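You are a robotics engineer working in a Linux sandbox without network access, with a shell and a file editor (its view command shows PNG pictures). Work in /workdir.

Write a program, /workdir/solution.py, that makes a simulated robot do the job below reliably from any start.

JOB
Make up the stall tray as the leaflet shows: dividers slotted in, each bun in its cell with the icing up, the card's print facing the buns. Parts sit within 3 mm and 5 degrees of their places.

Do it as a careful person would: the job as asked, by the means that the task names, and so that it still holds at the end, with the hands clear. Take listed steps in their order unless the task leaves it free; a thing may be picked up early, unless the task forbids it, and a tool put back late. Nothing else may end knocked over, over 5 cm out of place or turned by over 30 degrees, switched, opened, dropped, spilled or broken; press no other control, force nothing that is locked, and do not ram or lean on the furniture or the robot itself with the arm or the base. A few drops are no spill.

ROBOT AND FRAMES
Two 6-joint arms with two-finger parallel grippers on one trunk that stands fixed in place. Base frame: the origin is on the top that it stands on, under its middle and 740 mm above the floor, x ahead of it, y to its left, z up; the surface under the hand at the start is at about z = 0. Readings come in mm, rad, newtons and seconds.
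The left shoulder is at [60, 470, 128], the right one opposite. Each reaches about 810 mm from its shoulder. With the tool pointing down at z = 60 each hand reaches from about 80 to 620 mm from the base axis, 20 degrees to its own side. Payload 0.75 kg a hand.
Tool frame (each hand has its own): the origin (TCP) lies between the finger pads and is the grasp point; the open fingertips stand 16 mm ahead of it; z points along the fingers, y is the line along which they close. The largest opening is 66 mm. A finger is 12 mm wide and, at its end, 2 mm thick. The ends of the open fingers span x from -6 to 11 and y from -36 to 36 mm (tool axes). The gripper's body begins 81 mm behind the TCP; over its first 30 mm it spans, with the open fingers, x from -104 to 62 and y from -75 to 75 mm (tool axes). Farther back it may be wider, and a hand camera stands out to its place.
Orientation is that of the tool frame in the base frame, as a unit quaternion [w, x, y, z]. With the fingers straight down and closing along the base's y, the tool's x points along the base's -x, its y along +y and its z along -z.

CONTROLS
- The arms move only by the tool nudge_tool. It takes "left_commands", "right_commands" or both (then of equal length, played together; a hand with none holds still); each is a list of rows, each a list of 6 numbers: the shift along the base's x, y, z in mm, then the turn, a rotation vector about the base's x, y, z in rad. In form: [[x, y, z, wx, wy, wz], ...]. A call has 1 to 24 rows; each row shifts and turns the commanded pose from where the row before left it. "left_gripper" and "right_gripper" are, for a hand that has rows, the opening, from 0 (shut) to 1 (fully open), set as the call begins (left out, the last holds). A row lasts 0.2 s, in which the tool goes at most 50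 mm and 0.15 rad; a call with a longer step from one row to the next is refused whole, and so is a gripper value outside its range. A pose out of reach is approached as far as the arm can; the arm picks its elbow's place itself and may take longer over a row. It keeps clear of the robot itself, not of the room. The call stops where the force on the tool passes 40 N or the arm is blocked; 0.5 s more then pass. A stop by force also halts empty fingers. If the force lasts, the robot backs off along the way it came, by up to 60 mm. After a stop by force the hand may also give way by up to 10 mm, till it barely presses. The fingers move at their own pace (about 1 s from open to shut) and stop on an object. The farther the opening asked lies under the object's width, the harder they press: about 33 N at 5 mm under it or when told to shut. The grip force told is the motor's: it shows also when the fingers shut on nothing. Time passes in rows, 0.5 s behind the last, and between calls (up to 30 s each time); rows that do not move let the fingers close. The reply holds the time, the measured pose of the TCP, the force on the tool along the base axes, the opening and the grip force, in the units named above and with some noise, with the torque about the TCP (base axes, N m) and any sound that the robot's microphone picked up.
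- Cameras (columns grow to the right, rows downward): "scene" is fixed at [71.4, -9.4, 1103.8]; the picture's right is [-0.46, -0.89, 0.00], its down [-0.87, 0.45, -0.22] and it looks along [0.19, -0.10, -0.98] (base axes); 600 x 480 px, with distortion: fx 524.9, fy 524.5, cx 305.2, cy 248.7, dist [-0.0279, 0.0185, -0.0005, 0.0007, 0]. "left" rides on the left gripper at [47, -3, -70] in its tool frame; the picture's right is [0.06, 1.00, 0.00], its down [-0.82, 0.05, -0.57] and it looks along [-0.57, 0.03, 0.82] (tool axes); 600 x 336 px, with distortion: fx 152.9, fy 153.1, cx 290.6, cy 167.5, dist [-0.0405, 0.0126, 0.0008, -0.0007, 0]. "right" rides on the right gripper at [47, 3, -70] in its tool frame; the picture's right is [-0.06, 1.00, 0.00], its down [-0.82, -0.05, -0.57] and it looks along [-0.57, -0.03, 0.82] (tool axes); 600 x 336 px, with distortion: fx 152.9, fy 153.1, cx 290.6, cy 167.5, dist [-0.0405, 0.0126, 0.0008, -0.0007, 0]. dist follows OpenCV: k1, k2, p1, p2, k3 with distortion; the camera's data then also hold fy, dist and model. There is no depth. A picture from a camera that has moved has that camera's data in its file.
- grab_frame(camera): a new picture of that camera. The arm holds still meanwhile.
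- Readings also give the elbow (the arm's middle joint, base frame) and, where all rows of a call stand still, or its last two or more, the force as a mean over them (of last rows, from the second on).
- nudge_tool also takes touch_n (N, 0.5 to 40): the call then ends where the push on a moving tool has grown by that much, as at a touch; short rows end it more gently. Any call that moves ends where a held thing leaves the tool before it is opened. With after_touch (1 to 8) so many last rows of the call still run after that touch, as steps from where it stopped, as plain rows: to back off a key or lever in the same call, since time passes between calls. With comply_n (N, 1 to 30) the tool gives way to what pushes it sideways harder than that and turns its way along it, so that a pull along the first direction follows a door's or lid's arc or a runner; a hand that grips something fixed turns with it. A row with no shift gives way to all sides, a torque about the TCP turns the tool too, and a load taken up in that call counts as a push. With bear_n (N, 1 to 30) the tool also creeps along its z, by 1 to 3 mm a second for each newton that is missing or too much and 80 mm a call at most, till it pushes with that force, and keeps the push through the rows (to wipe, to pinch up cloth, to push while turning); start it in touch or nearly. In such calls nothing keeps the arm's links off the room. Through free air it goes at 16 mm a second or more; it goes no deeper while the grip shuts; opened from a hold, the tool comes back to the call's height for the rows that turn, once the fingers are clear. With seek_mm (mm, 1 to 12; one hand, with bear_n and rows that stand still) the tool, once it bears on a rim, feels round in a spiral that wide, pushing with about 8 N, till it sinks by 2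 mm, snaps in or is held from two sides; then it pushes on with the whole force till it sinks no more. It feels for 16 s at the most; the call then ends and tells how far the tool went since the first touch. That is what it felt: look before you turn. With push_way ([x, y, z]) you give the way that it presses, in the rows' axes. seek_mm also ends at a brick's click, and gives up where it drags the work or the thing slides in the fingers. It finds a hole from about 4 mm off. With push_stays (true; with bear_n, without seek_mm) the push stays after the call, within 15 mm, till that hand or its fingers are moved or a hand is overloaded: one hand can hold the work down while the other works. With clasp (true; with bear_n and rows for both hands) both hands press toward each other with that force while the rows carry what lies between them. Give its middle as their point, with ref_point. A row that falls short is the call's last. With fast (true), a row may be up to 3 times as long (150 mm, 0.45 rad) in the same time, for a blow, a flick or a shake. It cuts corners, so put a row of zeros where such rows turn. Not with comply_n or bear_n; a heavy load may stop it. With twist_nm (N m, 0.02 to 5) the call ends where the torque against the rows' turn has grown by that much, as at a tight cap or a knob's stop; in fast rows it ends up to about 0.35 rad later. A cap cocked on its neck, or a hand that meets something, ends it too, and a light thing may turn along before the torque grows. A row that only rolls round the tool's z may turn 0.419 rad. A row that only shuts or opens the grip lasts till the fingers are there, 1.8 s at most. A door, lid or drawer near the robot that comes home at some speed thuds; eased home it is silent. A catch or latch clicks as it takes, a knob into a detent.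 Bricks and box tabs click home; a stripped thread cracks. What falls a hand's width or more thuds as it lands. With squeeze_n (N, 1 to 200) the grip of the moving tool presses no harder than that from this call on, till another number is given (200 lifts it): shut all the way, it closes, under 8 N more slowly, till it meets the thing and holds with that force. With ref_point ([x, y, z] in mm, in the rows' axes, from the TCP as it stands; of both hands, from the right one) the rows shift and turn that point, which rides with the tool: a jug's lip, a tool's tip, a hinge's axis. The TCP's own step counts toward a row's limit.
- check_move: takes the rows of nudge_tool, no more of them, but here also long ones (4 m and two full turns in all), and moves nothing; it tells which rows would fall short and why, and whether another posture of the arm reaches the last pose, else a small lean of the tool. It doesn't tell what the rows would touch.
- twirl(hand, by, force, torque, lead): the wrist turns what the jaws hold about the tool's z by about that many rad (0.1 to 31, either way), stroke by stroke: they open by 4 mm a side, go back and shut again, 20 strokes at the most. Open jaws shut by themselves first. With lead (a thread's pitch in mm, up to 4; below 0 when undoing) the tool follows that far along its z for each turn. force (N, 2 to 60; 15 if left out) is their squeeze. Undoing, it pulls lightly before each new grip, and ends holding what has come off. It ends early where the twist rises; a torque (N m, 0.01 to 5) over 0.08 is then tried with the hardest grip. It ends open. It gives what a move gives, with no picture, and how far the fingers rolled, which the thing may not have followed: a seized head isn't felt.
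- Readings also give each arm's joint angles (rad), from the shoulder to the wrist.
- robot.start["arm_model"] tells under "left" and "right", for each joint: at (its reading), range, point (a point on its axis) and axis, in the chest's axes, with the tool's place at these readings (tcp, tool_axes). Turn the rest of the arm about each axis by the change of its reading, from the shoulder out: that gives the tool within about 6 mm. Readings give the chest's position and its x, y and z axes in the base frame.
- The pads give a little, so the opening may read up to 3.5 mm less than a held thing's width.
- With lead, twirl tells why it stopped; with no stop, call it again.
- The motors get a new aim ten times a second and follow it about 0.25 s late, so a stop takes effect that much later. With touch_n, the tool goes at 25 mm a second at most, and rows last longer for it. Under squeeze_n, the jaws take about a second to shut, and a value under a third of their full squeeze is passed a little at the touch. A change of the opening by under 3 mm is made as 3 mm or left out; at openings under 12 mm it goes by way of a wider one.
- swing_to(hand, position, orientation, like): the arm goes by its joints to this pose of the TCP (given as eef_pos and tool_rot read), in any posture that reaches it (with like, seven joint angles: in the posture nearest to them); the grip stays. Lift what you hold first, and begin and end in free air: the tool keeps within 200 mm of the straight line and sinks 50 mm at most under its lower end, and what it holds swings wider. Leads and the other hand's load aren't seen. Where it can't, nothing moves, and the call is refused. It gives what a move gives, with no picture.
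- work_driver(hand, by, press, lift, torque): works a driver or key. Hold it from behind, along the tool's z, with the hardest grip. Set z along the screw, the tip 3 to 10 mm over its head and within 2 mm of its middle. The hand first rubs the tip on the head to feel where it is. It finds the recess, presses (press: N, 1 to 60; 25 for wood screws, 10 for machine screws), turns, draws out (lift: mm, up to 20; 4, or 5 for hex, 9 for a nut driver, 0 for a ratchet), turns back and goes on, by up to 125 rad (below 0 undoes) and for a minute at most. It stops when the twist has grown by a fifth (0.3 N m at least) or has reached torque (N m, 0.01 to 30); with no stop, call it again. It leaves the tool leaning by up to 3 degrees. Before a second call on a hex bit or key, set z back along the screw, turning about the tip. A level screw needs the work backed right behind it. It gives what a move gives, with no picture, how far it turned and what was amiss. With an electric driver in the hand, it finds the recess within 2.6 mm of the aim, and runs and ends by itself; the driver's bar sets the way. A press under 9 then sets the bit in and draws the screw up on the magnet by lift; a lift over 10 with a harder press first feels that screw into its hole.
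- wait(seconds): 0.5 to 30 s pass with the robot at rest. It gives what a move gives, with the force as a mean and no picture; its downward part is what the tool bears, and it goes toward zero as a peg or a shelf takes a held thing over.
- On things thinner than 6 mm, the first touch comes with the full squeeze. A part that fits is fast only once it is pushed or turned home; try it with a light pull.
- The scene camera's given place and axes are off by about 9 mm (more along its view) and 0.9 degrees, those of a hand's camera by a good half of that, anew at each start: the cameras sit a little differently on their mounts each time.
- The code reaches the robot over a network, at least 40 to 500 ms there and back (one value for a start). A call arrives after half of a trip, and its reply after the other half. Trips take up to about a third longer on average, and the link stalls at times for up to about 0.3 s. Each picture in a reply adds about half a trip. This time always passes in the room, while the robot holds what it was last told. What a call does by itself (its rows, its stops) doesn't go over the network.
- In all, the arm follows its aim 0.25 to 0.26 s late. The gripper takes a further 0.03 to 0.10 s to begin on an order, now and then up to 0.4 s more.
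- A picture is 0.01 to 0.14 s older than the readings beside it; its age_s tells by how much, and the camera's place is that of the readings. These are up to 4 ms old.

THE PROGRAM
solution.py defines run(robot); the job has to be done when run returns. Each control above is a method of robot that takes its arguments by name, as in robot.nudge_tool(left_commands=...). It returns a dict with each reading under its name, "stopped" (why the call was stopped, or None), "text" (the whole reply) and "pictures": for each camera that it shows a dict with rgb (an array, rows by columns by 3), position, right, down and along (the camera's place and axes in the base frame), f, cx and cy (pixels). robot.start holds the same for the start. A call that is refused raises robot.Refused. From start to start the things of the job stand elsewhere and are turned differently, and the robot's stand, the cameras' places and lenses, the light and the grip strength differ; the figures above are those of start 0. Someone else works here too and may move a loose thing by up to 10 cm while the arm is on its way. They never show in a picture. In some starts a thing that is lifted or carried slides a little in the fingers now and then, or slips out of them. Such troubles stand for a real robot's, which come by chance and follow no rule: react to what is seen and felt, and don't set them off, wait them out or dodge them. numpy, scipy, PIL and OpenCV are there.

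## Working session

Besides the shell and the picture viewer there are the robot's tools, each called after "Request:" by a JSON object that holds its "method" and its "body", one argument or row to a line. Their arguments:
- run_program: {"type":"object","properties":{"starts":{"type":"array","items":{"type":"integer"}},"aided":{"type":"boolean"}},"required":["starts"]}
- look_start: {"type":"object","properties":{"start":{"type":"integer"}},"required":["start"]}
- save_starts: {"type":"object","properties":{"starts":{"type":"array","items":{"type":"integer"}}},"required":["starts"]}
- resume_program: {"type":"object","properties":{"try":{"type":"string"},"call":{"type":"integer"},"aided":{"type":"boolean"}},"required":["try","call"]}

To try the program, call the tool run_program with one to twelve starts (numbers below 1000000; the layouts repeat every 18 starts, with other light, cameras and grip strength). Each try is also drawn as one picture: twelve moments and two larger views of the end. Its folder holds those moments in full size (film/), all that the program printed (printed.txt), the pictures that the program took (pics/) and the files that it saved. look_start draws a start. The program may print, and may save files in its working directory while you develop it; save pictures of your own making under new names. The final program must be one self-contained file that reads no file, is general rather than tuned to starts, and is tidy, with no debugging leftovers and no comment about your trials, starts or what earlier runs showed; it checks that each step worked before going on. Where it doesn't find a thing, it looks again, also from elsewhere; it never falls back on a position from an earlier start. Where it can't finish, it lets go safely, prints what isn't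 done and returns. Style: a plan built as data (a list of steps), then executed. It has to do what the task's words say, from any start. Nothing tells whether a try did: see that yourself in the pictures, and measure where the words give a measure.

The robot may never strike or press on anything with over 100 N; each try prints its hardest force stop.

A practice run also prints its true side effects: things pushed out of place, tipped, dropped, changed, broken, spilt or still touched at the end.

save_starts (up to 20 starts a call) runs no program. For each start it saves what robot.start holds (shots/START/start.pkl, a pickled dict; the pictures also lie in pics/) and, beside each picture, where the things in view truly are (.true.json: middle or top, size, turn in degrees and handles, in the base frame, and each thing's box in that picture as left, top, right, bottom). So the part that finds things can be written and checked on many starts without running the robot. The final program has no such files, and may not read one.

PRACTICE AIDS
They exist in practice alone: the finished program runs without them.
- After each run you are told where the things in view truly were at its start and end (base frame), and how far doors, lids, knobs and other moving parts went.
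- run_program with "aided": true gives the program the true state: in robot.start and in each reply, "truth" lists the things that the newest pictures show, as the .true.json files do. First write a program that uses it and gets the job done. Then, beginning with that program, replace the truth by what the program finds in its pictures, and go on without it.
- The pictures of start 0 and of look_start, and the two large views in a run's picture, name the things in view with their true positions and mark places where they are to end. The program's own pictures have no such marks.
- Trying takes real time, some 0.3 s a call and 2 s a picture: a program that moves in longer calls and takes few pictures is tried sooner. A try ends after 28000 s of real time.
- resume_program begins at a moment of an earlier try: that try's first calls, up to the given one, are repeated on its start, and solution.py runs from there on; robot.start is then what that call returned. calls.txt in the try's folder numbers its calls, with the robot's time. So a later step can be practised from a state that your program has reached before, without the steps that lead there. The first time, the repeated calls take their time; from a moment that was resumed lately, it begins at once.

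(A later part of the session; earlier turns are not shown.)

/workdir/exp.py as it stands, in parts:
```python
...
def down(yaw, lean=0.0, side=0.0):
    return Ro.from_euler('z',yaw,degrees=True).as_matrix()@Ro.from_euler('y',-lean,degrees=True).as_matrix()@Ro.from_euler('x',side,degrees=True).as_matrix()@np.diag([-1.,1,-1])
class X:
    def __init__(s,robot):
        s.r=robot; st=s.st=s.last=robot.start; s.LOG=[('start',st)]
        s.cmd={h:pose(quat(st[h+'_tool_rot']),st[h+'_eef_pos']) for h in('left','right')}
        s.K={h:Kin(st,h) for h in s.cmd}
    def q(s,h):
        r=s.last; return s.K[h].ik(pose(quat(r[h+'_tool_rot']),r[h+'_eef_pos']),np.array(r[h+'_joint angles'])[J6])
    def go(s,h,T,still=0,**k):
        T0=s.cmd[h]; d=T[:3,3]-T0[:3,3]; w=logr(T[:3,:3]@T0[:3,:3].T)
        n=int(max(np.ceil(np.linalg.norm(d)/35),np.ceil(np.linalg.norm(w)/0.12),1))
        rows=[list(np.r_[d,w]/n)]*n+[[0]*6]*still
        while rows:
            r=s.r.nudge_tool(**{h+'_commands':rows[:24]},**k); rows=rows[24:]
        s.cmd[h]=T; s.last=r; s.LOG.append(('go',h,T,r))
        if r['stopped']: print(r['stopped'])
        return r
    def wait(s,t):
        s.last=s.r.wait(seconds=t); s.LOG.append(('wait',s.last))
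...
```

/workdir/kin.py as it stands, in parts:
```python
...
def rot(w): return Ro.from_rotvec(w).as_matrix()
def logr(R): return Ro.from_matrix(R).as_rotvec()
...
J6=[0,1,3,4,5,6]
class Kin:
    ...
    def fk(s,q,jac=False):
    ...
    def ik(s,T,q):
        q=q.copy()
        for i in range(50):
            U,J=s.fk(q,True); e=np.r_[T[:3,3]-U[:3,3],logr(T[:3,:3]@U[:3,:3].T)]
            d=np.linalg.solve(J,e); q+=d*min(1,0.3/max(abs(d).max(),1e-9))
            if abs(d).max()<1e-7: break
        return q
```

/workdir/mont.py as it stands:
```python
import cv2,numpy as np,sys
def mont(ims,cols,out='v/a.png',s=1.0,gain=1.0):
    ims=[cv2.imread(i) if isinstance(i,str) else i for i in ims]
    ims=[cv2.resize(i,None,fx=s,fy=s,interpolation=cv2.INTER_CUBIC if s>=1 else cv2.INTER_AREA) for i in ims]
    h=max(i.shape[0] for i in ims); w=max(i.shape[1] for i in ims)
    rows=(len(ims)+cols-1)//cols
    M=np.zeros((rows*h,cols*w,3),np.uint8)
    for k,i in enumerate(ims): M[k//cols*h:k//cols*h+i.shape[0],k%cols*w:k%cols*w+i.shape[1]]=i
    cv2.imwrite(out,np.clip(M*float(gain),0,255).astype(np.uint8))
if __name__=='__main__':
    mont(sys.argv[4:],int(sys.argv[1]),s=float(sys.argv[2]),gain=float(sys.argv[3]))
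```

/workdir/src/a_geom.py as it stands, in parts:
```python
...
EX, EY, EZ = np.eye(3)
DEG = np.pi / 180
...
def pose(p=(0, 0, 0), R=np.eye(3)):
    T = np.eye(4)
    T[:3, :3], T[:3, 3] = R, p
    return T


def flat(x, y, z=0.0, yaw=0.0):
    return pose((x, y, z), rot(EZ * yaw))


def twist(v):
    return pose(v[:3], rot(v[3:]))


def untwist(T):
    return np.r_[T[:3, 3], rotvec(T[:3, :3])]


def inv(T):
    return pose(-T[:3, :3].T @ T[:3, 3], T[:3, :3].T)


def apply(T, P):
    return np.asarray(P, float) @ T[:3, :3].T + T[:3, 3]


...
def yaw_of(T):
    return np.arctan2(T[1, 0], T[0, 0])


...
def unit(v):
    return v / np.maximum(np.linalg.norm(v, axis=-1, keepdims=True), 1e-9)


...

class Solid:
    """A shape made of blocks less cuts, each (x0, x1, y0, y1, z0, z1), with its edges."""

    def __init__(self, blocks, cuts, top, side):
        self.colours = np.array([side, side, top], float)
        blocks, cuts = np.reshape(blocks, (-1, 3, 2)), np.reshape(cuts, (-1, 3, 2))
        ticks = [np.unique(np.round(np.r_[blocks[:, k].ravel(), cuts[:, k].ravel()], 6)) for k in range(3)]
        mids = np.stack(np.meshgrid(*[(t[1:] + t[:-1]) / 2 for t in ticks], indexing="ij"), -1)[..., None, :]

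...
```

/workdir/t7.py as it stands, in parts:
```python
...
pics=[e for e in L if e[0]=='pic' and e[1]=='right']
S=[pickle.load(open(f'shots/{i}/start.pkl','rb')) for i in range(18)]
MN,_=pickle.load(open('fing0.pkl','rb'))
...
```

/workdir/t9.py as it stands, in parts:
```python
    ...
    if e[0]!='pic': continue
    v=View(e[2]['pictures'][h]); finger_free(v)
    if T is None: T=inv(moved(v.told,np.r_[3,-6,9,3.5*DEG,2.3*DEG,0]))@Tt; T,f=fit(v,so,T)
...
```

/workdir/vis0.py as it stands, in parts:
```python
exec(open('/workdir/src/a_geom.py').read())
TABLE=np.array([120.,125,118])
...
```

```bash
cd /workdir; cat > solution.py <<'EOF'
import sys; sys.path.insert(0,'/workdir')
from exp import *
def run(robot):
    np.set_printoptions(precision=2,suppress=True,linewidth=170)
    x=X(robot); h='left'; K=x.K[h]
    def swing(T):
        q=Ro.from_matrix(T[:3,:3]).as_quat()
        r=robot.swing_to(hand=h,position=list(T[:3,3]),orientation=[q[3],*q[:3]]); x.cmd[h]=T; x.last=r
    def path(qs):
        rows=[]
        for q in qs:
            T=K.fk(q); T0=x.cmd[h]; rows.append(list(np.r_[T[:3,3]-T0[:3,3],logr(T[:3,:3]@T0[:3,:3].T)])); x.cmd[h]=T
        x.last=robot.nudge_tool(**{h+'_commands':rows})
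    def err(T):
        q=np.array(x.last[h+'_joint angles'])[J6]; return np.r_[np.array(x.last[h+'_eef_pos'])-T[:3,3],np.degrees(logr(K.fk(q)[:3,:3]@T[:3,:3].T))]
    x.go('right',pose(down(0),[300,-400,280]))
    T0=pose(down(-30),[370,70,110]); swing(T0); q0=K.ik(T0,x.q(h))
    rs=np.random.RandomState(0); A=np.array([6,30,-16,9,12,9])*1e-3
    env=np.array([1,-1,1,-1,.85,-.8,.7,-.6,.5,-.4,.3,0])
    env2=np.array([2,-2,1.8,-1.6,1.45,-1.3,1.15,-1,.9,-.8,.7,-.6,.5,-.4,.3,-.2,0])
    via=np.array([12,-50,-25,20,20,20])*1e-3
    M={'direct':lambda q:[q]*4,
       'gesture':lambda q:[q+via*a for a in(1,1,1,.66,.33,0,0,0)],
       'gesture slow':lambda q:[q+via*a for a in(1,1,1,.8,.6,.4,.3,.2,.1,0,0,0)],
       'dither':lambda q:[q+A*a for a in env],
       'dither slow':lambda q:[q+A*a for a in np.repeat(env,2)],
       'dither big':lambda q:[q+A*a for a in env2],
       'dither huge':lambda q:[q+2*A*a for a in env2]}
    for name,m in M.items():
        E=[];C=[]
        for i in range(10):
            T=pose(rot([0,0,rs.uniform(-.015,.015)])@T0[:3,:3],T0[:3,3]+rs.uniform(-3,3,3)); path(m(K.ik(T,q0))); E.append(err(T))
            x.wait(1.5); C.append(err(T))
        E=np.array(E)[1:];C=np.array(C)[1:]
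        print('%-12s'%name,'mean',C.mean(0),'sd',C.std(0),'creep',np.sqrt(((C-E)**2).mean(0))[:3])
EOF
```

```text
(no output)
```

Request:
{"method": "run_program", "body": {
  "starts": [4,7]
}}

```text
start 4: the program crashed; ended at 316 s after 123 calls; force stops 0; side effects: none; picture: runs/007_start4/film.png
truly, at the start (base frame, mm): wooden stall tray middle [387.0, 62.0, 14.0], turned -87.0 degrees; long divider middle [362.0, 403.0, 17.0], turned 0.0 degrees; short divider middle [292.0, 363.0, 17.0], turned 0.0 degrees; short divider middle [292.0, 323.0, 17.0], turned 0.0 degrees; short divider middle [292.0, 283.0, 17.0], turned 0.0 degrees; stall card middle [452.0, 324.0, 41.0], turned 0.0 degrees; strawberry bun middle [332.0, -322.0, 19.0], turned -174.0 degrees; vanilla bun middle [490.0, -357.0, 19.0], turned -100.0 degrees; pandan bun middle [628.0, -274.0, 19.0], turned -59.0 degrees; chocolate bun middle [282.0, -200.0, 19.0], turned -95.0 degrees; pandan bun middle [139.0, -319.0, 19.0], turned -53.0 degrees; chocolate bun middle [219.0, 12.0, 19.0], turned 121.0 degrees; strawberry bun middle [370.0, -202.0, 19.0], turned 178.0 degrees; vanilla bun middle [496.0, -270.0, 19.0], turned 99.0 degrees; divider stand middle [362.0, 343.0, 12.0], turned -90.0 degrees; leaflet middle [620.0, 21.0, 133.0], turned -86.0 degrees
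truly, at the end (base frame, mm): wooden stall tray middle [387.0, 62.0, 14.0], turned -87.0 degrees; long divider middle [362.0, 403.0, 17.0], turned 0.0 degrees; short divider middle [292.0, 363.0, 17.0], turned 0.0 degrees; short divider middle [292.0, 323.0, 17.0], turned 0.0 degrees; short divider middle [292.0, 283.0, 17.0], turned 0.0 degrees; stall card middle [452.0, 324.0, 41.0], turned 0.0 degrees; strawberry bun middle [332.0, -322.0, 19.0], turned -174.0 degrees; vanilla bun middle [490.0, -357.0, 19.0], turned -100.0 degrees; pandan bun middle [628.0, -274.0, 19.0], turned -59.0 degrees; chocolate bun middle [282.0, -200.0, 19.0], turned -95.0 degrees; pandan bun middle [139.0, -319.0, 19.0], turned -53.0 degrees; chocolate bun middle [219.0, 12.0, 19.0], turned 121.0 degrees; strawberry bun middle [370.0, -202.0, 19.0], turned 178.0 degrees; vanilla bun middle [496.0, -270.0, 19.0], turned 99.0 degrees; leaflet middle [620.0, 21.0, 133.0], turned -86.0 degrees; divider stand middle [362.0, 343.0, 12.0], turned -90.0 degrees
direct       mean [ -0.48   1.97 -11.12   1.02   0.82   0.04] sd [0.61 1.   3.32 0.32 0.29 0.19] creep [0.11 0.26 0.29]
gesture      mean [-1.72  0.05 -2.92  0.26  0.35  0.14] sd [0.62 0.38 0.58 0.09 0.13 0.11] creep [0.23 0.63 1.06]
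gesture slow mean [-1.15 -0.5  -3.59  0.25  0.31  0.16] sd [0.32 0.44 0.87 0.12 0.08 0.18] creep [0.15 0.32 0.69]
dither       mean [ -1.25   0.71 -14.82   1.31   0.93   0.03] sd [0.49 0.74 2.7  0.28 0.19 0.07] creep [0.18 0.21 0.5 ]
dither slow  mean [ -1.89   0.26 -14.34   1.24   0.98   0.06] sd [0.69 0.47 0.79 0.16 0.12 0.07] creep [0.22 0.21 0.48]
dither big   mean [ -1.43   0.57 -15.52   1.38   0.96   0.06] sd [0.43 0.5  0.91 0.17 0.06 0.07] creep [0.19 0.24 0.49]
Traceback (most recent call last):
  File "solution.py", line 32, in run
    T=pose(rot([0,0,rs.uniform(-.015,.015)])@T0[:3,:3],T0[:3,3]+rs.uniform(-3,3,3)); path(m(K.ik(T,q0))); E.append(err(T))
                                                                                     ~~~~^^^^^^^^^^^^^^^
  File "solution.py", line 13, in path
    x.last=robot.nudge_tool(**{h+'_commands':rows})
           ~~~~~~~~~~~~~~~~^^^^^^^^^^^^^^^^^^^^^^^^
Refused: row 2 steps farther than a row can; nothing moved

start 7: the program crashed; ended at 351 s after 123 calls; force stops 0; side effects: none; picture: runs/007_start7/film.png
truly, at the start (base frame, mm): wooden stall tray middle [412.0, 57.0, 14.0], turned -90.0 degrees; long divider middle [346.0, 424.0, 17.0], turned 6.0 degrees; short divider middle [280.0, 377.0, 17.0], turned 6.0 degrees; short divider middle [285.0, 338.0, 17.0], turned 6.0 degrees; short divider middle [289.0, 298.0, 17.0], turned 6.0 degrees; stall card middle [444.0, 354.0, 41.0], turned 6.0 degrees; strawberry bun middle [510.0, -427.0, 19.0], turned -68.0 degrees; vanilla bun middle [515.0, -299.0, 19.0], turned 51.0 degrees; pandan bun middle [110.0, -200.0, 19.0], turned -56.0 degrees; chocolate bun middle [282.0, -206.0, 19.0], turned 94.0 degrees; pandan bun middle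 [367.0, -184.0, 19.0], turned 63.0 degrees; chocolate bun middle [467.0, -208.0, 19.0], turned 178.0 degrees; strawberry bun middle [209.0, 114.0, 19.0], turned 173.0 degrees; vanilla bun middle [231.0, 28.0, 19.0], turned -30.0 degrees; leaflet middle [631.0, 49.0, 133.0], turned -88.0 degrees; divider stand middle [352.0, 365.0, 12.0], turned -84.0 degrees
truly, at the end (base frame, mm): wooden stall tray middle [412.0, 57.0, 14.0], turned -90.0 degrees; long divider middle [346.0, 424.0, 17.0], turned 6.0 degrees; short divider middle [280.0, 377.0, 17.0], turned 6.0 degrees; short divider middle [285.0, 338.0, 17.0], turned 6.0 degrees; short divider middle [289.0, 298.0, 17.0], turned 6.0 degrees; stall card middle [444.0, 354.0, 41.0], turned 6.0 degrees; strawberry bun middle [510.0, -427.0, 19.0], turned -68.0 degrees; vanilla bun middle [515.0, -299.0, 19.0], turned 51.0 degrees; pandan bun middle [110.0, -200.0, 19.0], turned -56.0 degrees; chocolate bun middle [282.0, -206.0, 19.0], turned 94.0 degrees; pandan bun middle [367.0, -184.0, 19.0], turned 63.0 degrees; chocolate bun middle [467.0, -208.0, 19.0], turned 178.0 degrees; strawberry bun middle [209.0, 114.0, 19.0], turned 173.0 degrees; vanilla bun middle [231.0, 28.0, 19.0], turned -30.0 degrees; leaflet middle [631.0, 49.0, 133.0], turned -88.0 degrees; divider stand middle [352.0, 365.0, 12.0], turned -84.0 degrees
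direct       mean [-0.95  1.25 -9.48  1.    0.75 -0.  ] sd [0.54 1.01 2.32 0.24 0.19 0.26] creep [0.18 0.32 0.3 ]
gesture      mean [-1.34 -0.29 -2.85  0.28  0.37  0.01] sd [0.56 0.51 0.54 0.1  0.08 0.11] creep [0.13 0.38 0.83]
gesture slow mean [-1.42 -0.84 -3.89  0.22  0.24  0.05] sd [0.42 0.39 0.66 0.08 0.08 0.15] creep [0.28 0.32 1.15]
dither       mean [ -1.57   0.71 -14.53   1.29   0.99   0.01] sd [0.27 0.44 2.59 0.25 0.17 0.09] creep [0.25 0.17 0.33]
dither slow  mean [ -2.14   0.54 -14.97   1.37   1.08  -0.03] sd [0.49 0.43 0.46 0.15 0.07 0.1 ] creep [0.17 0.21 0.45]
dither big   mean [ -1.58   0.31 -16.02   1.37   1.     0.08] sd [0.42 0.51 0.96 0.14 0.13 0.05] creep [0.09 0.15 0.3 ]
Traceback (most recent call last):
  File "solution.py", line 32, in run
    T=pose(rot([0,0,rs.uniform(-.015,.015)])@T0[:3,:3],T0[:3,3]+rs.uniform(-3,3,3)); path(m(K.ik(T,q0))); E.append(err(T))
                                                                                     ~~~~^^^^^^^^^^^^^^^
  File "solution.py", line 13, in path
    x.last=robot.nudge_tool(**{h+'_commands':rows})
           ~~~~~~~~~~~~~~~~^^^^^^^^^^^^^^^^^^^^^^^^
Refused: row 2 steps farther than a row can; nothing moved
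```

```bash
cd /workdir
python3 - <<'EOF'
s=open('/workdir/src/a_geom.py').read()
s=s[:s.index('class Solid')].rstrip()+'''


def adjoint(T):
    """Carries a small shift and turn from the frame that T places to the outer frame."""
    R = T[:3, :3]
    return np.block([[R, np.cross(T[:3, 3], R.T).T], [np.zeros((3, 3)), R]])


def spread(*sigmas):
    return np.diag(np.square(sigmas))


def box_distance(P, lo, hi):
    """Signed distance of points from axis-parallel boxes."""
    d = np.maximum(lo - P, P - hi)
    return np.linalg.norm(np.maximum(d, 0), axis=-1) + np.minimum(d.max(-1), 0)


def box_points(box, pitch):
    """Points on the faces of a box (x0, x1, y0, y1, z0, z1)."""
    box = np.reshape(box, (3, 2))
    ticks = [np.linspace(a, b, int(np.ceil((b - a) / pitch)) + 1) for a, b in box]
    P = np.stack(np.meshgrid(*ticks), -1).reshape(-1, 3)
    return P[((P == box[:, 0]) | (P == box[:, 1])).any(1)]


class Trouble(Exception):
    """A step did not work."""
'''
open('/workdir/src/a_geom.py','w').write(s)
EOF
cat > src/b_shapes.py <<'EOF'


# ---------------------------------------------------------------- shapes

TABLE_COLOUR = np.array([120.0, 125.0, 118.0])


def cast_rays(bodies, origin, ways):
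    """How far each ray runs till it meets one of the placed bodies, and the colour there."""
    nearest, colour = np.full(len(ways), np.inf), np.tile(TABLE_COLOUR, (len(ways), 1))
    for body, T in bodies:
        t, c = body.cast(apply(inv(T), origin), ways @ T[:3, :3])
        nearer = t < nearest
        nearest[nearer], colour[nearer] = t[nearer], c[nearer]
    return nearest, colour


class Shape:
    """A body with edges: points on them, their directions, and the edge that each point is on."""

    def set_edges(self, edges):
        length = np.linalg.norm(edges[:, 1] - edges[:, 0], axis=1)
        count = np.maximum(np.round(length), 2).astype(int)
        self.edges, self.edge_of = edges, np.repeat(np.arange(len(count)), count)
        share = np.concatenate([(np.arange(n) + 0.5) / n for n in count])
        a, b = edges[self.edge_of, 0], edges[self.edge_of, 1]
        self.points, self.ways = a + share[:, None] * (b - a), unit(b - a)
        self.to_end = np.minimum(share, 1 - share) * length[self.edge_of]

    def outline(self, view, T, others):
        """Visible edge points, the normals in the picture, the step in log colour across them, edge numbers."""
        P = apply(T, self.points)
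        uv = view.project(P)
        run = (view.project(P + 0.1 * self.ways @ T[:3, :3].T) - uv) * 10
        scale = np.linalg.norm(run, axis=1)
        seen = view.shows(P) & (self.to_end * scale > 1.2)
        seen &= np.diff(np.floor(np.cumsum(scale * seen) / 3), prepend=-1) > 0
        i, bodies, eye = np.flatnonzero(seen), [(self, T), *others], np.zeros(3)
        i = i[cast_rays(bodies, eye, P[i])[0] > 1 - 0.05 / P[i, 2]]
        normal = unit(run[i]) @ [[0, 1], [-1, 0]]
        aside = np.c_[normal / view.focal, np.zeros(len(i))]
        before, behind = (cast_rays(bodies, eye, P[i] / P[i, 2:] + s * aside)[1] for s in (-1, 1))
        return self.points[i], normal, np.log(behind / before), self.edge_of[i]


class Solid(Shape):
    """Blocks less cuts, each (x0, x1, y0, y1, z0, z1); colours of the faces toward -x, +x, -y, +y, -z, +z."""

    def __init__(self, blocks, cuts, colours):
        self.colours = np.array(colours, float)
        blocks, cuts = np.reshape(blocks, (-1, 3, 2)), np.reshape(cuts, (-1, 3, 2))
        ticks = [np.unique(np.round(np.r_[blocks[:, k].ravel(), cuts[:, k].ravel()], 6)) for k in range(3)]
        mids = np.stack(np.meshgrid(*[(t[1:] + t[:-1]) / 2 for t in ticks], indexing="ij"), -1)[..., None, :]

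        def inside(boxes):
            return ((mids > boxes[:, :, 0]) & (mids < boxes[:, :, 1])).all(-1).any(-1)

        full = inside(blocks) & ~inside(cuts)
        self.boxes = self._merge(full.copy(), ticks)
        self.bounds = np.array([self.boxes[:, 0].min(0), self.boxes[:, 1].max(0)])
        self.set_edges(self._edges(full, ticks))

    @staticmethod
    def _merge(left, ticks):
        boxes = []
        while left.any():
            lo = np.argwhere(left)[0]
            hi = lo + 1
            for k, grow in enumerate(np.eye(3, dtype=int)):
                while hi[k] < left.shape[k] and left[tuple(map(slice, lo, hi + grow))].all():
                    hi[k] += 1
            left[tuple(map(slice, lo, hi))] = False
            boxes.append([[ticks[k][i[k]] for k in range(3)] for i in (lo, hi)])
        return np.array(boxes)

    @staticmethod
    def _edges(full, ticks):
        edges = []
        for k in range(3):
            a, b = (k + 1) % 3, (k + 2) % 3
            f = np.pad(full, 1).transpose(a, b, k).astype(int)
            code = f[:-1, :-1] + 2 * f[1:, :-1] + 4 * f[:-1, 1:] + 8 * f[1:, 1:]
            code[~np.isin(code, (1, 2, 4, 8, 7, 11, 13, 14))] = 0
            for i, j in np.argwhere(code.any(-1)):
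                breaks = np.flatnonzero(np.diff(code[i, j]))
                for s, e in zip(breaks[:-1], breaks[1:]):
                    if code[i, j, e]:
                        ends = np.zeros((2, 3))
                        ends[:, a], ends[:, b], ends[:, k] = ticks[a][i], ticks[b][j], (ticks[k][s], ticks[k][e])
                        edges.append(ends)
        return np.array(edges)

    def cast(self, origin, ways):
        ways = np.where(np.abs(ways) < 1e-9, 1e-9, ways)
        t = (self.boxes[None] - origin) / ways[:, None, None, :]
        near, far = np.minimum(t[:, :, 0], t[:, :, 1]), np.maximum(t[:, :, 0], t[:, :, 1]).min(-1)
        enter = near.max(-1)
        enter[(enter > far) | (enter < 0)] = np.inf
        rays, box = np.arange(len(ways)), enter.argmin(1)
        axis = near[rays, box].argmax(-1)
        return enter[rays, box], self.colours[2 * axis + (ways[rays, axis] < 0)]

    def distance(self, P):
        return box_distance(P[:, None], self.boxes[:, 0], self.boxes[:, 1]).min(1)


class Group(Shape):
    """Placed solids that move as one."""

    def __init__(self, parts):
        self.parts = parts
        self.set_edges(np.vstack([apply(T, solid.edges) for solid, T in parts]))

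    def cast(self, origin, ways):
        return cast_rays(self.parts, origin, ways)


class Fingers(Shape):
    """The gripper's fingers at an opening, in the tool frame, as its own camera sees them."""

    LINES = np.array([[[7.4, -0.2, 16.0], [0.5, -0.2, 16.0]], [[-4.1, 0.3, 10.8], [-27.4, 6.9, -50.9]],
                      [[16.4, 20.7, -28.5], [8.9, 3.2, 10.1]], [[6.4, 4.7, -29.0], [9.1, 6.2, -42.8]],
                      [[12.3, 6.5, -46.0], [17.9, 7.1, -52.2]], [[15.9, 7.5, -55.0], [4.3, 7.5, -55.0]]])
    HULLS = ([[8, 0, 16], [-2, 0, 16], [8, 2, 16], [-2, 2, 16], [17, 5.5, -39], [19, 26, -40], [-30, 7.5, -57]],
             [[x, y, z] for x, z in ((17, -38), (26, -47), (27.5, -53), (23, -59), (-25, -62)) for y in (7.5, 29)],
             [[x, y, z] for x, z in ((19, -58), (20, -80), (-22, -58), (-24, -80)) for y in (8, 30)])

    def __init__(self, opening):
        half = EY * opening / 2
        self.hulls = [(np.array(hull) + half) * [1, s, 1] for hull in self.HULLS for s in (1, -1)]
        self.set_edges(np.vstack([self.LINES + half, ((self.LINES + half) * [1, -1, 1])[:, ::-1]]))

    def outline(self, view, T, others):
        P = apply(T, self.points)
        i = np.flatnonzero(view.shows(P))
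        run = view.project(P[i] + 0.1 * self.ways[i] @ T[:3, :3].T) - view.project(P[i])
        return self.points[i], unit(run) @ [[0, 1], [-1, 0]], np.ones((len(i), 3)), self.edge_of[i]


# ---------------------------------------------------------------- the kit
# Tray frame: origin on the table under the middle of the cells, y toward the wall with the card's slot.
# A plate (divider or card) has its origin at the middle of its lower edge, x along it and z up.

DARK_WOOD = [(65, 40, 24)] * 5 + [(125, 85, 62)]
LIGHT_WOOD = [(105, 75, 35)] * 5 + [(200, 165, 105)]
PRINT, PAPER = (150, 125, 40), (200, 195, 180)
PITCH, FLOOR, RIM = 72.0, 6.0, 28.0

TRAY = Solid([(-153.5, 153.5, -81.3, 97.5, 0, RIM)],
             [(-141.6, 141.6, -69.6, 69.6, FLOOR, RIM), (-146.6, 146.6, -3.2, 3.2, FLOOR, RIM),
              (-41.4, 41.4, 81.35, 85.6, 10, RIM)]
             + [(k * PITCH - 3.2, k * PITCH + 3.2, -74.6, 74.6, FLOOR, RIM) for k in (-1, 0, 1)], DARK_WOOD)
STAND = Solid([(-150, 150, -78, 78, 0, 6), (-120, -110, -78, 78, 0, 14), (-30, -20, -78, 78, 0, 14),
               (105, 115, 42, 78, 0, 14), (60, 70, -38, -2, 0, 24), (110, 120, -38, -2, 0, 24)], [], DARK_WOOD)
LONG = Solid([(-146, 146, -2.5, 2.5, 0, 22)],
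             [(k * PITCH - 3.1, k * PITCH + 3.1, -3, 3, 11, 22) for k in (-1, 0, 1)], LIGHT_WOOD)
SHORT = Solid([(-74, 74, -2.5, 2.5, 0, 22)], [(-3.1, 3.1, -3, 3, 0, 11)], LIGHT_WOOD)
CARD = Solid([(-40, 40, -1.5, 1.5, 0, 70)], [], [PAPER, PAPER, PRINT, (150, 148, 135), PAPER, (235, 232, 220)])
LEAFLET = Solid([(-210, 210, 0, 2, 0, 282)], [], [(215, 212, 195)] * 6)
LEAFLET_LEAN = 20 * DEG
EOF
cat > src/c_vision.py <<'EOF'


# ---------------------------------------------------------------- fitting shapes to pictures

WIDE = ((14, 6), (8, 3), (4, 1.5), (2.5, 0.7), (2, 0.45))
NEAR = ((6, 2.5), (3, 1.2), (2, 0.6), (2, 0.45))


class View:
    """A picture with its lens, the camera's pose as told, and a mask of what the robot does not hide."""

    def __init__(self, camera, picture):
        self.camera, self.image = camera, picture["rgb"].astype(np.float32)
        self.focal = np.array([picture["f"], picture.get("fy", picture["f"])])
        self.centre = np.array([picture["cx"], picture["cy"]])
        self.dist = np.array(picture.get("dist", np.zeros(5)), float)
        U, _, V = np.linalg.svd(np.array([picture["right"], picture["down"], picture["along"]]).T)
        self.told = pose(picture["position"], U @ V)
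        self.free = np.ones(self.image.shape[:2], np.uint8)

    def project(self, P):
        z = np.maximum(P[..., 2], 1e-3)
        x, y = np.clip(P[..., 0] / z, -2.6, 2.6), np.clip(P[..., 1] / z, -2.6, 2.6)
        k1, k2, p1, p2, k3 = self.dist
        r2 = x * x + y * y
        g = 1 + r2 * (k1 + r2 * (k2 + r2 * k3))
        return np.stack([x * g + 2 * p1 * x * y + p2 * (r2 + 2 * x * x),
                         y * g + 2 * p2 * x * y + p1 * (r2 + 2 * y * y)], -1) * self.focal + self.centre

    def shows(self, P):
        """Whether points, in the camera's frame, lie in the free part of the picture."""
        uv = np.round(self.project(P)).astype(int)
        seen = (P[..., 2] > 15) & (np.hypot(P[..., 0], P[..., 1]) < 1.9 * P[..., 2])
        seen &= ((uv > 2) & (uv < np.array(self.free.shape[::-1]) - 3)).all(-1)
        seen[seen] = self.free[uv[seen][:, 1], uv[seen][:, 0]] > 0
        return seen

    def hide(self, P, margin):
        """Masks out the convex hull of points in the camera's frame."""
        P = P[P[:, 2] > 3]
        if len(P) > 2:
            hull = cv2.convexHull(np.round(self.project(P)).astype(np.int32))
            cv2.fillConvexPoly(self.free, hull, 0)
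            cv2.polylines(self.free, [hull], True, 0, 2 * margin + 1)

    def colours(self, uv):
        uv = uv.astype(np.float32)
        return cv2.remap(self.image, uv[..., 0], uv[..., 1], cv2.INTER_LINEAR, borderMode=cv2.BORDER_REPLICATE)

    def steps(self, uv, normal, wanted, reach):
        """Offsets along the normals, and how strongly the colour steps there in the wanted way (0 to 1)."""
        s = np.arange(-reach - 1.5, reach + 1.6, 0.5)
        line, along = uv[:, None] + s[:, None] * normal[:, None], (normal @ [[0, -1], [1, 0]])[:, None]
        profile = sum(self.colours(line + k * along) for k in (-1, 0, 1)) / 3
        rise, level = profile[:, 4:] - profile[:, :-4], (profile[:, 4:] + profile[:, :-4]) / 2 + 12
        known = np.abs(wanted).max(1) > 0.05
        way = unit(np.where(known[:, None], wanted, 1.0))[:, None]
        raw, relative = (rise * way).sum(-1), (rise / level * way).sum(-1)
        raw[~known], relative[~known] = np.abs(raw[~known]), 0.7 * np.abs(relative[~known])
        a, b, c = raw[:, :-2], raw[:, 1:-1], raw[:, 2:]
        peak = (b > a) & (b >= c) & (b > 0)
        offset = s[3:-3] + 0.25 * (c - a) / np.maximum(2 * b - a - c, 1e-6) * peak
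        return offset, np.clip((relative[:, 1:-1] - 0.08) / 0.4, 0, 1) * peak


class Fit:
    """The pose T of a shape in a camera's frame, drawn from a guess onto the edges in the picture.

    doubt is the covariance of the guess and info what the picture tells, both in the shape's own frame;
    score (0 to 1) is how much of the outline was found."""

    def __init__(self, view, shape, guess, doubt, others=(), stages=WIDE, start=None):
        self.T = guess if start is None else start
        prior = np.linalg.inv(doubt)
        for reach, sigma in stages:
            self.points, normal, wanted, edge = shape.outline(view, self.T, others)
            self.count, self.score, self.info = len(edge), 0.0, np.zeros((6, 6))
            if self.count < 8:
                self.found = np.zeros(self.count)
                return
            origin = view.project(apply(self.T, self.points))
            offset, strength = view.steps(origin, normal, wanted, reach)
            crowd = 1 + np.bincount(edge)[edge] / 15
            for _ in range(6):
                P = apply(self.T, self.points)
                uv = view.project(P)
                G = np.stack([((view.project(P + 0.01 * e) - uv) * normal).sum(1) for e in self.T[:3, :3].T], 1) * 100
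                J = np.c_[G, np.cross(self.points, G)]
                miss = offset - ((uv - origin) * normal).sum(1)[:, None]
                likely = strength * np.exp(-0.5 * (miss / sigma) ** 2)
                total = likely.sum(1)
                self.found = total / (total + 0.15)
                weighted = J.T * (self.found / sigma ** 2 / crowd)
                self.info = weighted @ J
                pull = weighted @ ((likely * miss).sum(1) / (total + 1e-9)) - prior @ untwist(inv(guess) @ self.T)
                self.T = self.T @ twist(np.linalg.solve(self.info + prior, pull))
            plain = np.clip(np.abs(wanted).max(1) / 0.4, 0.15, 1)
            self.score = float(self.found @ plain / plain.sum())


def best_fit(view, shape, guess, doubt, others=(), good=0.72):
    """A fit from the guess and, if that is poor, from starts all over its doubt."""
    loose = 4 * doubt + spread(3, 3, 3, 0.02, 0.02, 0.02)
    best = Fit(view, shape, guess, loose, others, NEAR)
    starts = np.random.default_rng(0).normal(size=(24, 6)) @ np.linalg.cholesky(doubt).T * 1.3
    for start in [np.zeros(6), *starts]:
        if best.score > good:
            break
        fit = Fit(view, shape, guess, loose, others, WIDE, guess @ twist(start))
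        if fit.score > best.score and fit.count > 0.5 * best.count:
            best = fit
    return best


class TopView:
    """A picture laid out on a level plane, with its colours divided by the table's."""

    def __init__(self, view, eye, z, step=3.0):
        self.step, self.corner = step, np.array([-60.0, -820.0])
        x, y = np.meshgrid(*(np.arange(a, b, step) for a, b in zip(self.corner, (800, 700))), indexing="ij")
        P = apply(inv(eye), np.stack([x, y, np.full_like(x, z)], -1))
        self.seen, colour = view.shows(P), view.colours(view.project(P)) + 4
        bench = colour[self.seen & (x > 50) & (x < 560) & (np.abs(y) < 480)]
        grey = bench[(bench.max(1) < 1.35 * bench.min(1)) & (bench.min(1) > 45)]
        self.table = np.median(grey, axis=0) if len(grey) > 50 else TABLE_COLOUR
        self.colour = (colour / self.table).astype(np.float32)

    def rectangles(self, marks, length, width, most=3):
        """Poses of the rectangles that the marks (0 to 1) fill best while they keep off their borders."""
        evidence = np.where(self.seen, marks - 0.4, 0).astype(np.float32)
        n = int(np.hypot(length, width) / 2 / self.step) + 8
        offsets = np.stack(np.meshgrid(*[np.arange(-n, n + 1) * self.step] * 2, indexing="ij"), -1)
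        yaws, maps = np.arange(0, np.pi, 3 * DEG), []
        for yaw in yaws:
            out = (np.abs(offsets @ rot(EZ * yaw)[:2, :2]) - [length / 2, width / 2]).max(-1)
            kernel = np.select([out < -15, out < 0, out < 15], [0.5, 2.0, -2.0], 0).astype(np.float32)
            maps.append(cv2.filter2D(evidence, -1, kernel, borderType=cv2.BORDER_CONSTANT))
        merit, turn, poses = np.max(maps, 0), np.argmax(maps, 0), []
        for _ in range(most):
            i, j = np.unravel_index(merit.argmax(), merit.shape)
            if merit[i, j] * self.step ** 2 < 0.08 * length * width:
                break
            poses.append(flat(*(self.corner + self.step * np.array([i, j])), 0, yaws[turn[i, j]]))
            cv2.circle(merit, (int(j), int(i)), int(0.6 * width / self.step), -1.0, -1)
        return poses

    def wood(self):
        r, g, b = np.log(self.colour).transpose(2, 0, 1)
        return np.clip((r - g - 0.08) / 0.15, 0, 1) * np.clip((r - b - 0.12) / 0.2, 0, 1) * (r < 0.7)
EOF
cat > t10.py <<'EOF'
for f in('a_geom','b_shapes','c_vision'): exec(open(f'/workdir/src/{f}.py').read())
import pickle,json,time
from mont import mont
np.set_printoptions(precision=2,suppress=True,linewidth=170)
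FULL=Group([(STAND,flat(0,0)),(LONG,flat(0,60,6)),(CARD,flat(90,-19.5,6))]+[(SHORT,flat(-70,y,6)) for y in(20,-20,-60)])
ims=[]
for i in range(18):
    s=pickle.load(open(f'shots/{i}/start.pkl','rb')); v=View('scene',s['pictures']['scene']); t=time.time()
    th={t['name']:t for t in json.load(open(f'shots/{i}/pics/000_scene.true.json'))['things']}
    tv=TopView(v,v.told,18); w=tv.wood(); out=[]
    if i in(0,2,8,10,17,16): ims.append(np.hstack([np.clip(tv.colour[...,::-1]*110*tv.seen[...,None],0,255),np.repeat(w[...,None],3,2)*255]).astype(np.uint8)[::-1,::-1])
    for P in tv.rectangles(w,304,170):
        r=[]
        for nm,sh,o in(('tray',TRAY,-8),('stand',FULL,0)):
            for fl in(0,np.pi):
                f=Fit(v,sh,inv(v.told)@P@flat(0,0,0,fl)@flat(0,o),spread(12,12,8,.02,.02,.06),stages=WIDE[1:]); T=v.told@f.T
                r.append('%s %.2f'%(nm[0],f.score)+'(%d)'%(yaw_of(T)/DEG))
        out.append('[%d %d] '%(P[0,3],P[1,3])+' '.join(r))
    print(i,th['wooden stall tray']['centre'][:2],th['wooden stall tray']['yaw'],' | '.join(out))
mont(ims,2,s=.8)
EOF
python3 t10.py
```

```text
0 [308.0, 5.0] -4.0 [402 212] t 0.29(4) t 0.19(-177) s 0.67(4) s 0.27(-175) | [300 -25] t 0.40(174) t 0.51(-5) s 0.22(175) s 0.23(-5) | [459 302] t 0.20(95) t 0.18(-86) s 0.16(94) s 0.15(-84)
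1 [355.0, 31.0] 179.0 [363 35] t 0.76(179) t 0.61(0) s 0.35(179) s 0.14(-4) | [297 257] t 0.28(170) t 0.22(-9) s 0.40(170) s 0.63(-9) | [285 101] t 0.23(89) t 0.32(-90) s 0.11(92) s 0.18(-89)
2 [330.0, 16.0] -89.0 [309 -16] t 0.44(90) t 0.69(-89) s 0.19(90) s 0.19(-86) | [372 266] t 0.12(4) t 0.22(-178) s 0.59(2) s 0.33(-177) | [312 -118] t 0.20(91) t 0.34(-88) s 0.16(92) s 0.15(-88)
3 [425.0, 56.0] -87.0 [429 74] t 0.31(93) t 0.54(-86) s 0.26(92) s 0.29(-87) | [432 368] t 0.16(167) t 0.22(-5) s 0.19(169) s 0.44(-7) | [435 -43] t 0.18(83) t 0.18(-93) s 0.15(85) s 0.13(-95)
4 [387.0, 62.0] -87.0 [399 50] t 0.34(93) t 0.55(-86) s 0.23(95) s 0.30(-86) | [378 332] t 0.18(175) t 0.25(0) s 0.39(-179) s 0.59(0) | [477 -16] t 0.34(3) t 0.30(-175) s 0.20(4) s 0.23(-176)
5 [263.0, 45.0] 179.0 [246 38] t 0.60(177) t 0.47(-3) s 0.23(178) s 0.23(-2) | [468 284] t 0.25(3) t 0.17(179) s 0.55(3) s 0.34(-176) | [351 38] t 0.16(-1) t 0.27(179) s 0.14(1) s 0.16(-177)
6 [294.0, -130.0] -167.0 [315 -121] t 0.50(13) t 0.83(-166) s 0.34(13) s 0.37(-166) | [411 173] t 0.28(6) t 0.26(-173) s 0.82(6) s 0.57(-173) | [414 -94] t 0.22(7) t 0.40(-166) s 0.20(13) s 0.10(-172)
7 [412.0, 57.0] -90.0 [411 59] t 0.28(90) t 0.59(-90) s 0.23(89) s 0.29(-90) | [360 368] t 0.21(3) t 0.19(-177) s 0.63(5) s 0.35(-174) | [477 -19] t 0.28(179) t 0.37(1) s 0.17(179) s 0.17(0)
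8 [378.0, -19.0] -93.0 [276 251] t 0.30(1) t 0.33(-179) s 0.70(3) s 0.40(-177) | [378 -16] t 0.53(87) t 0.78(-92) s 0.18(84) s 0.17(-89) | [369 188] t 0.22(97) t 0.23(-80) s 0.21(98) s 0.15(-80)
9 [367.0, -43.0] -82.0 [363 -31] t 0.42(97) t 0.72(-82) s 0.32(97) s 0.33(-82) | [399 278] t 0.30(164) t 0.29(-15) s 0.50(164) s 0.78(-15) | [435 182] t 0.27(73) t 0.24(-104) s 0.12(77) s 0.10(-103)
10 [394.0, -138.0] -83.0 [375 -148] t 0.49(97) t 0.82(-82) s 0.32(97) s 0.35(-82) | [444 140] t 0.27(164) t 0.32(-11) s 0.47(167) s 0.80(-12) | [387 -250] t 0.15(105) t 0.37(-82) s 0.13(99) s 0.12(-76)
11 [427.0, 40.0] -92.0 [423 47] t 0.39(86) t 0.66(-93) s 0.14(83) s 0.32(-92) | [363 329] t 0.23(-178) t 0.37(-2) s 0.38(178) s 0.61(-1) | [477 -40] t 0.31(178) t 0.37(-3) s 0.19(173) s 0.19(-4)
12 [400.0, 73.0] -87.0 [372 56] t 0.33(93) t 0.59(-86) s 0.28(92) s 0.27(-86) | [369 158] t 0.22(91) t 0.39(-87) s 0.22(92) s 0.22(-89) | [357 347] t 0.31(167) t 0.26(-13) s 0.36(167) s 0.50(-12)
13 [406.0, 35.0] 87.0 [387 41] t 0.70(87) t 0.36(-94) s 0.35(87) s 0.26(-92) | [321 359] t 0.32(173) t 0.27(-7) s 0.41(173) s 0.65(-6) | [393 143] t 0.48(86) t 0.17(-87) s 0.20(87) s 0.21(-92)
14 [428.0, -33.0] -89.0 [396 -28] t 0.34(90) t 0.59(-89) s 0.27(90) s 0.23(-90) | [318 323] t 0.28(0) t 0.24(-179) s 0.59(0) s 0.37(-179) | [462 -106] t 0.29(-179) t 0.33(0) s 0.23(179) s 0.16(0)
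15 [341.0, 74.0] -9.0 [354 62] t 0.42(171) t 0.67(-8) s 0.26(171) s 0.26(-8) | [390 311] t 0.23(1) t 0.30(-179) s 0.52(0) s 0.34(-179) | [252 80] t 0.16(178) t 0.32(-8) s 0.09(179) s 0.07(0)
16 [412.0, 58.0] -83.0 [414 56] t 0.34(97) t 0.53(-82) s 0.18(99) s 0.22(-81) | [456 347] t 0.22(5) t 0.13(-179) s 0.51(5) s 0.32(-173) | [495 -7] t 0.26(7) t 0.27(-172) s 0.11(12) s 0.19(-171)
17 [385.0, 13.0] -89.0 [405 338] t 0.17(177) t 0.17(0) s 0.35(177) s 0.70(-2) | [393 32] t 0.45(89) t 0.53(-89) s 0.14(86) s 0.13(-92) | [507 350] t 0.07(177) t 0.08(-2) s 0.24(177) s 0.38(-2)
```

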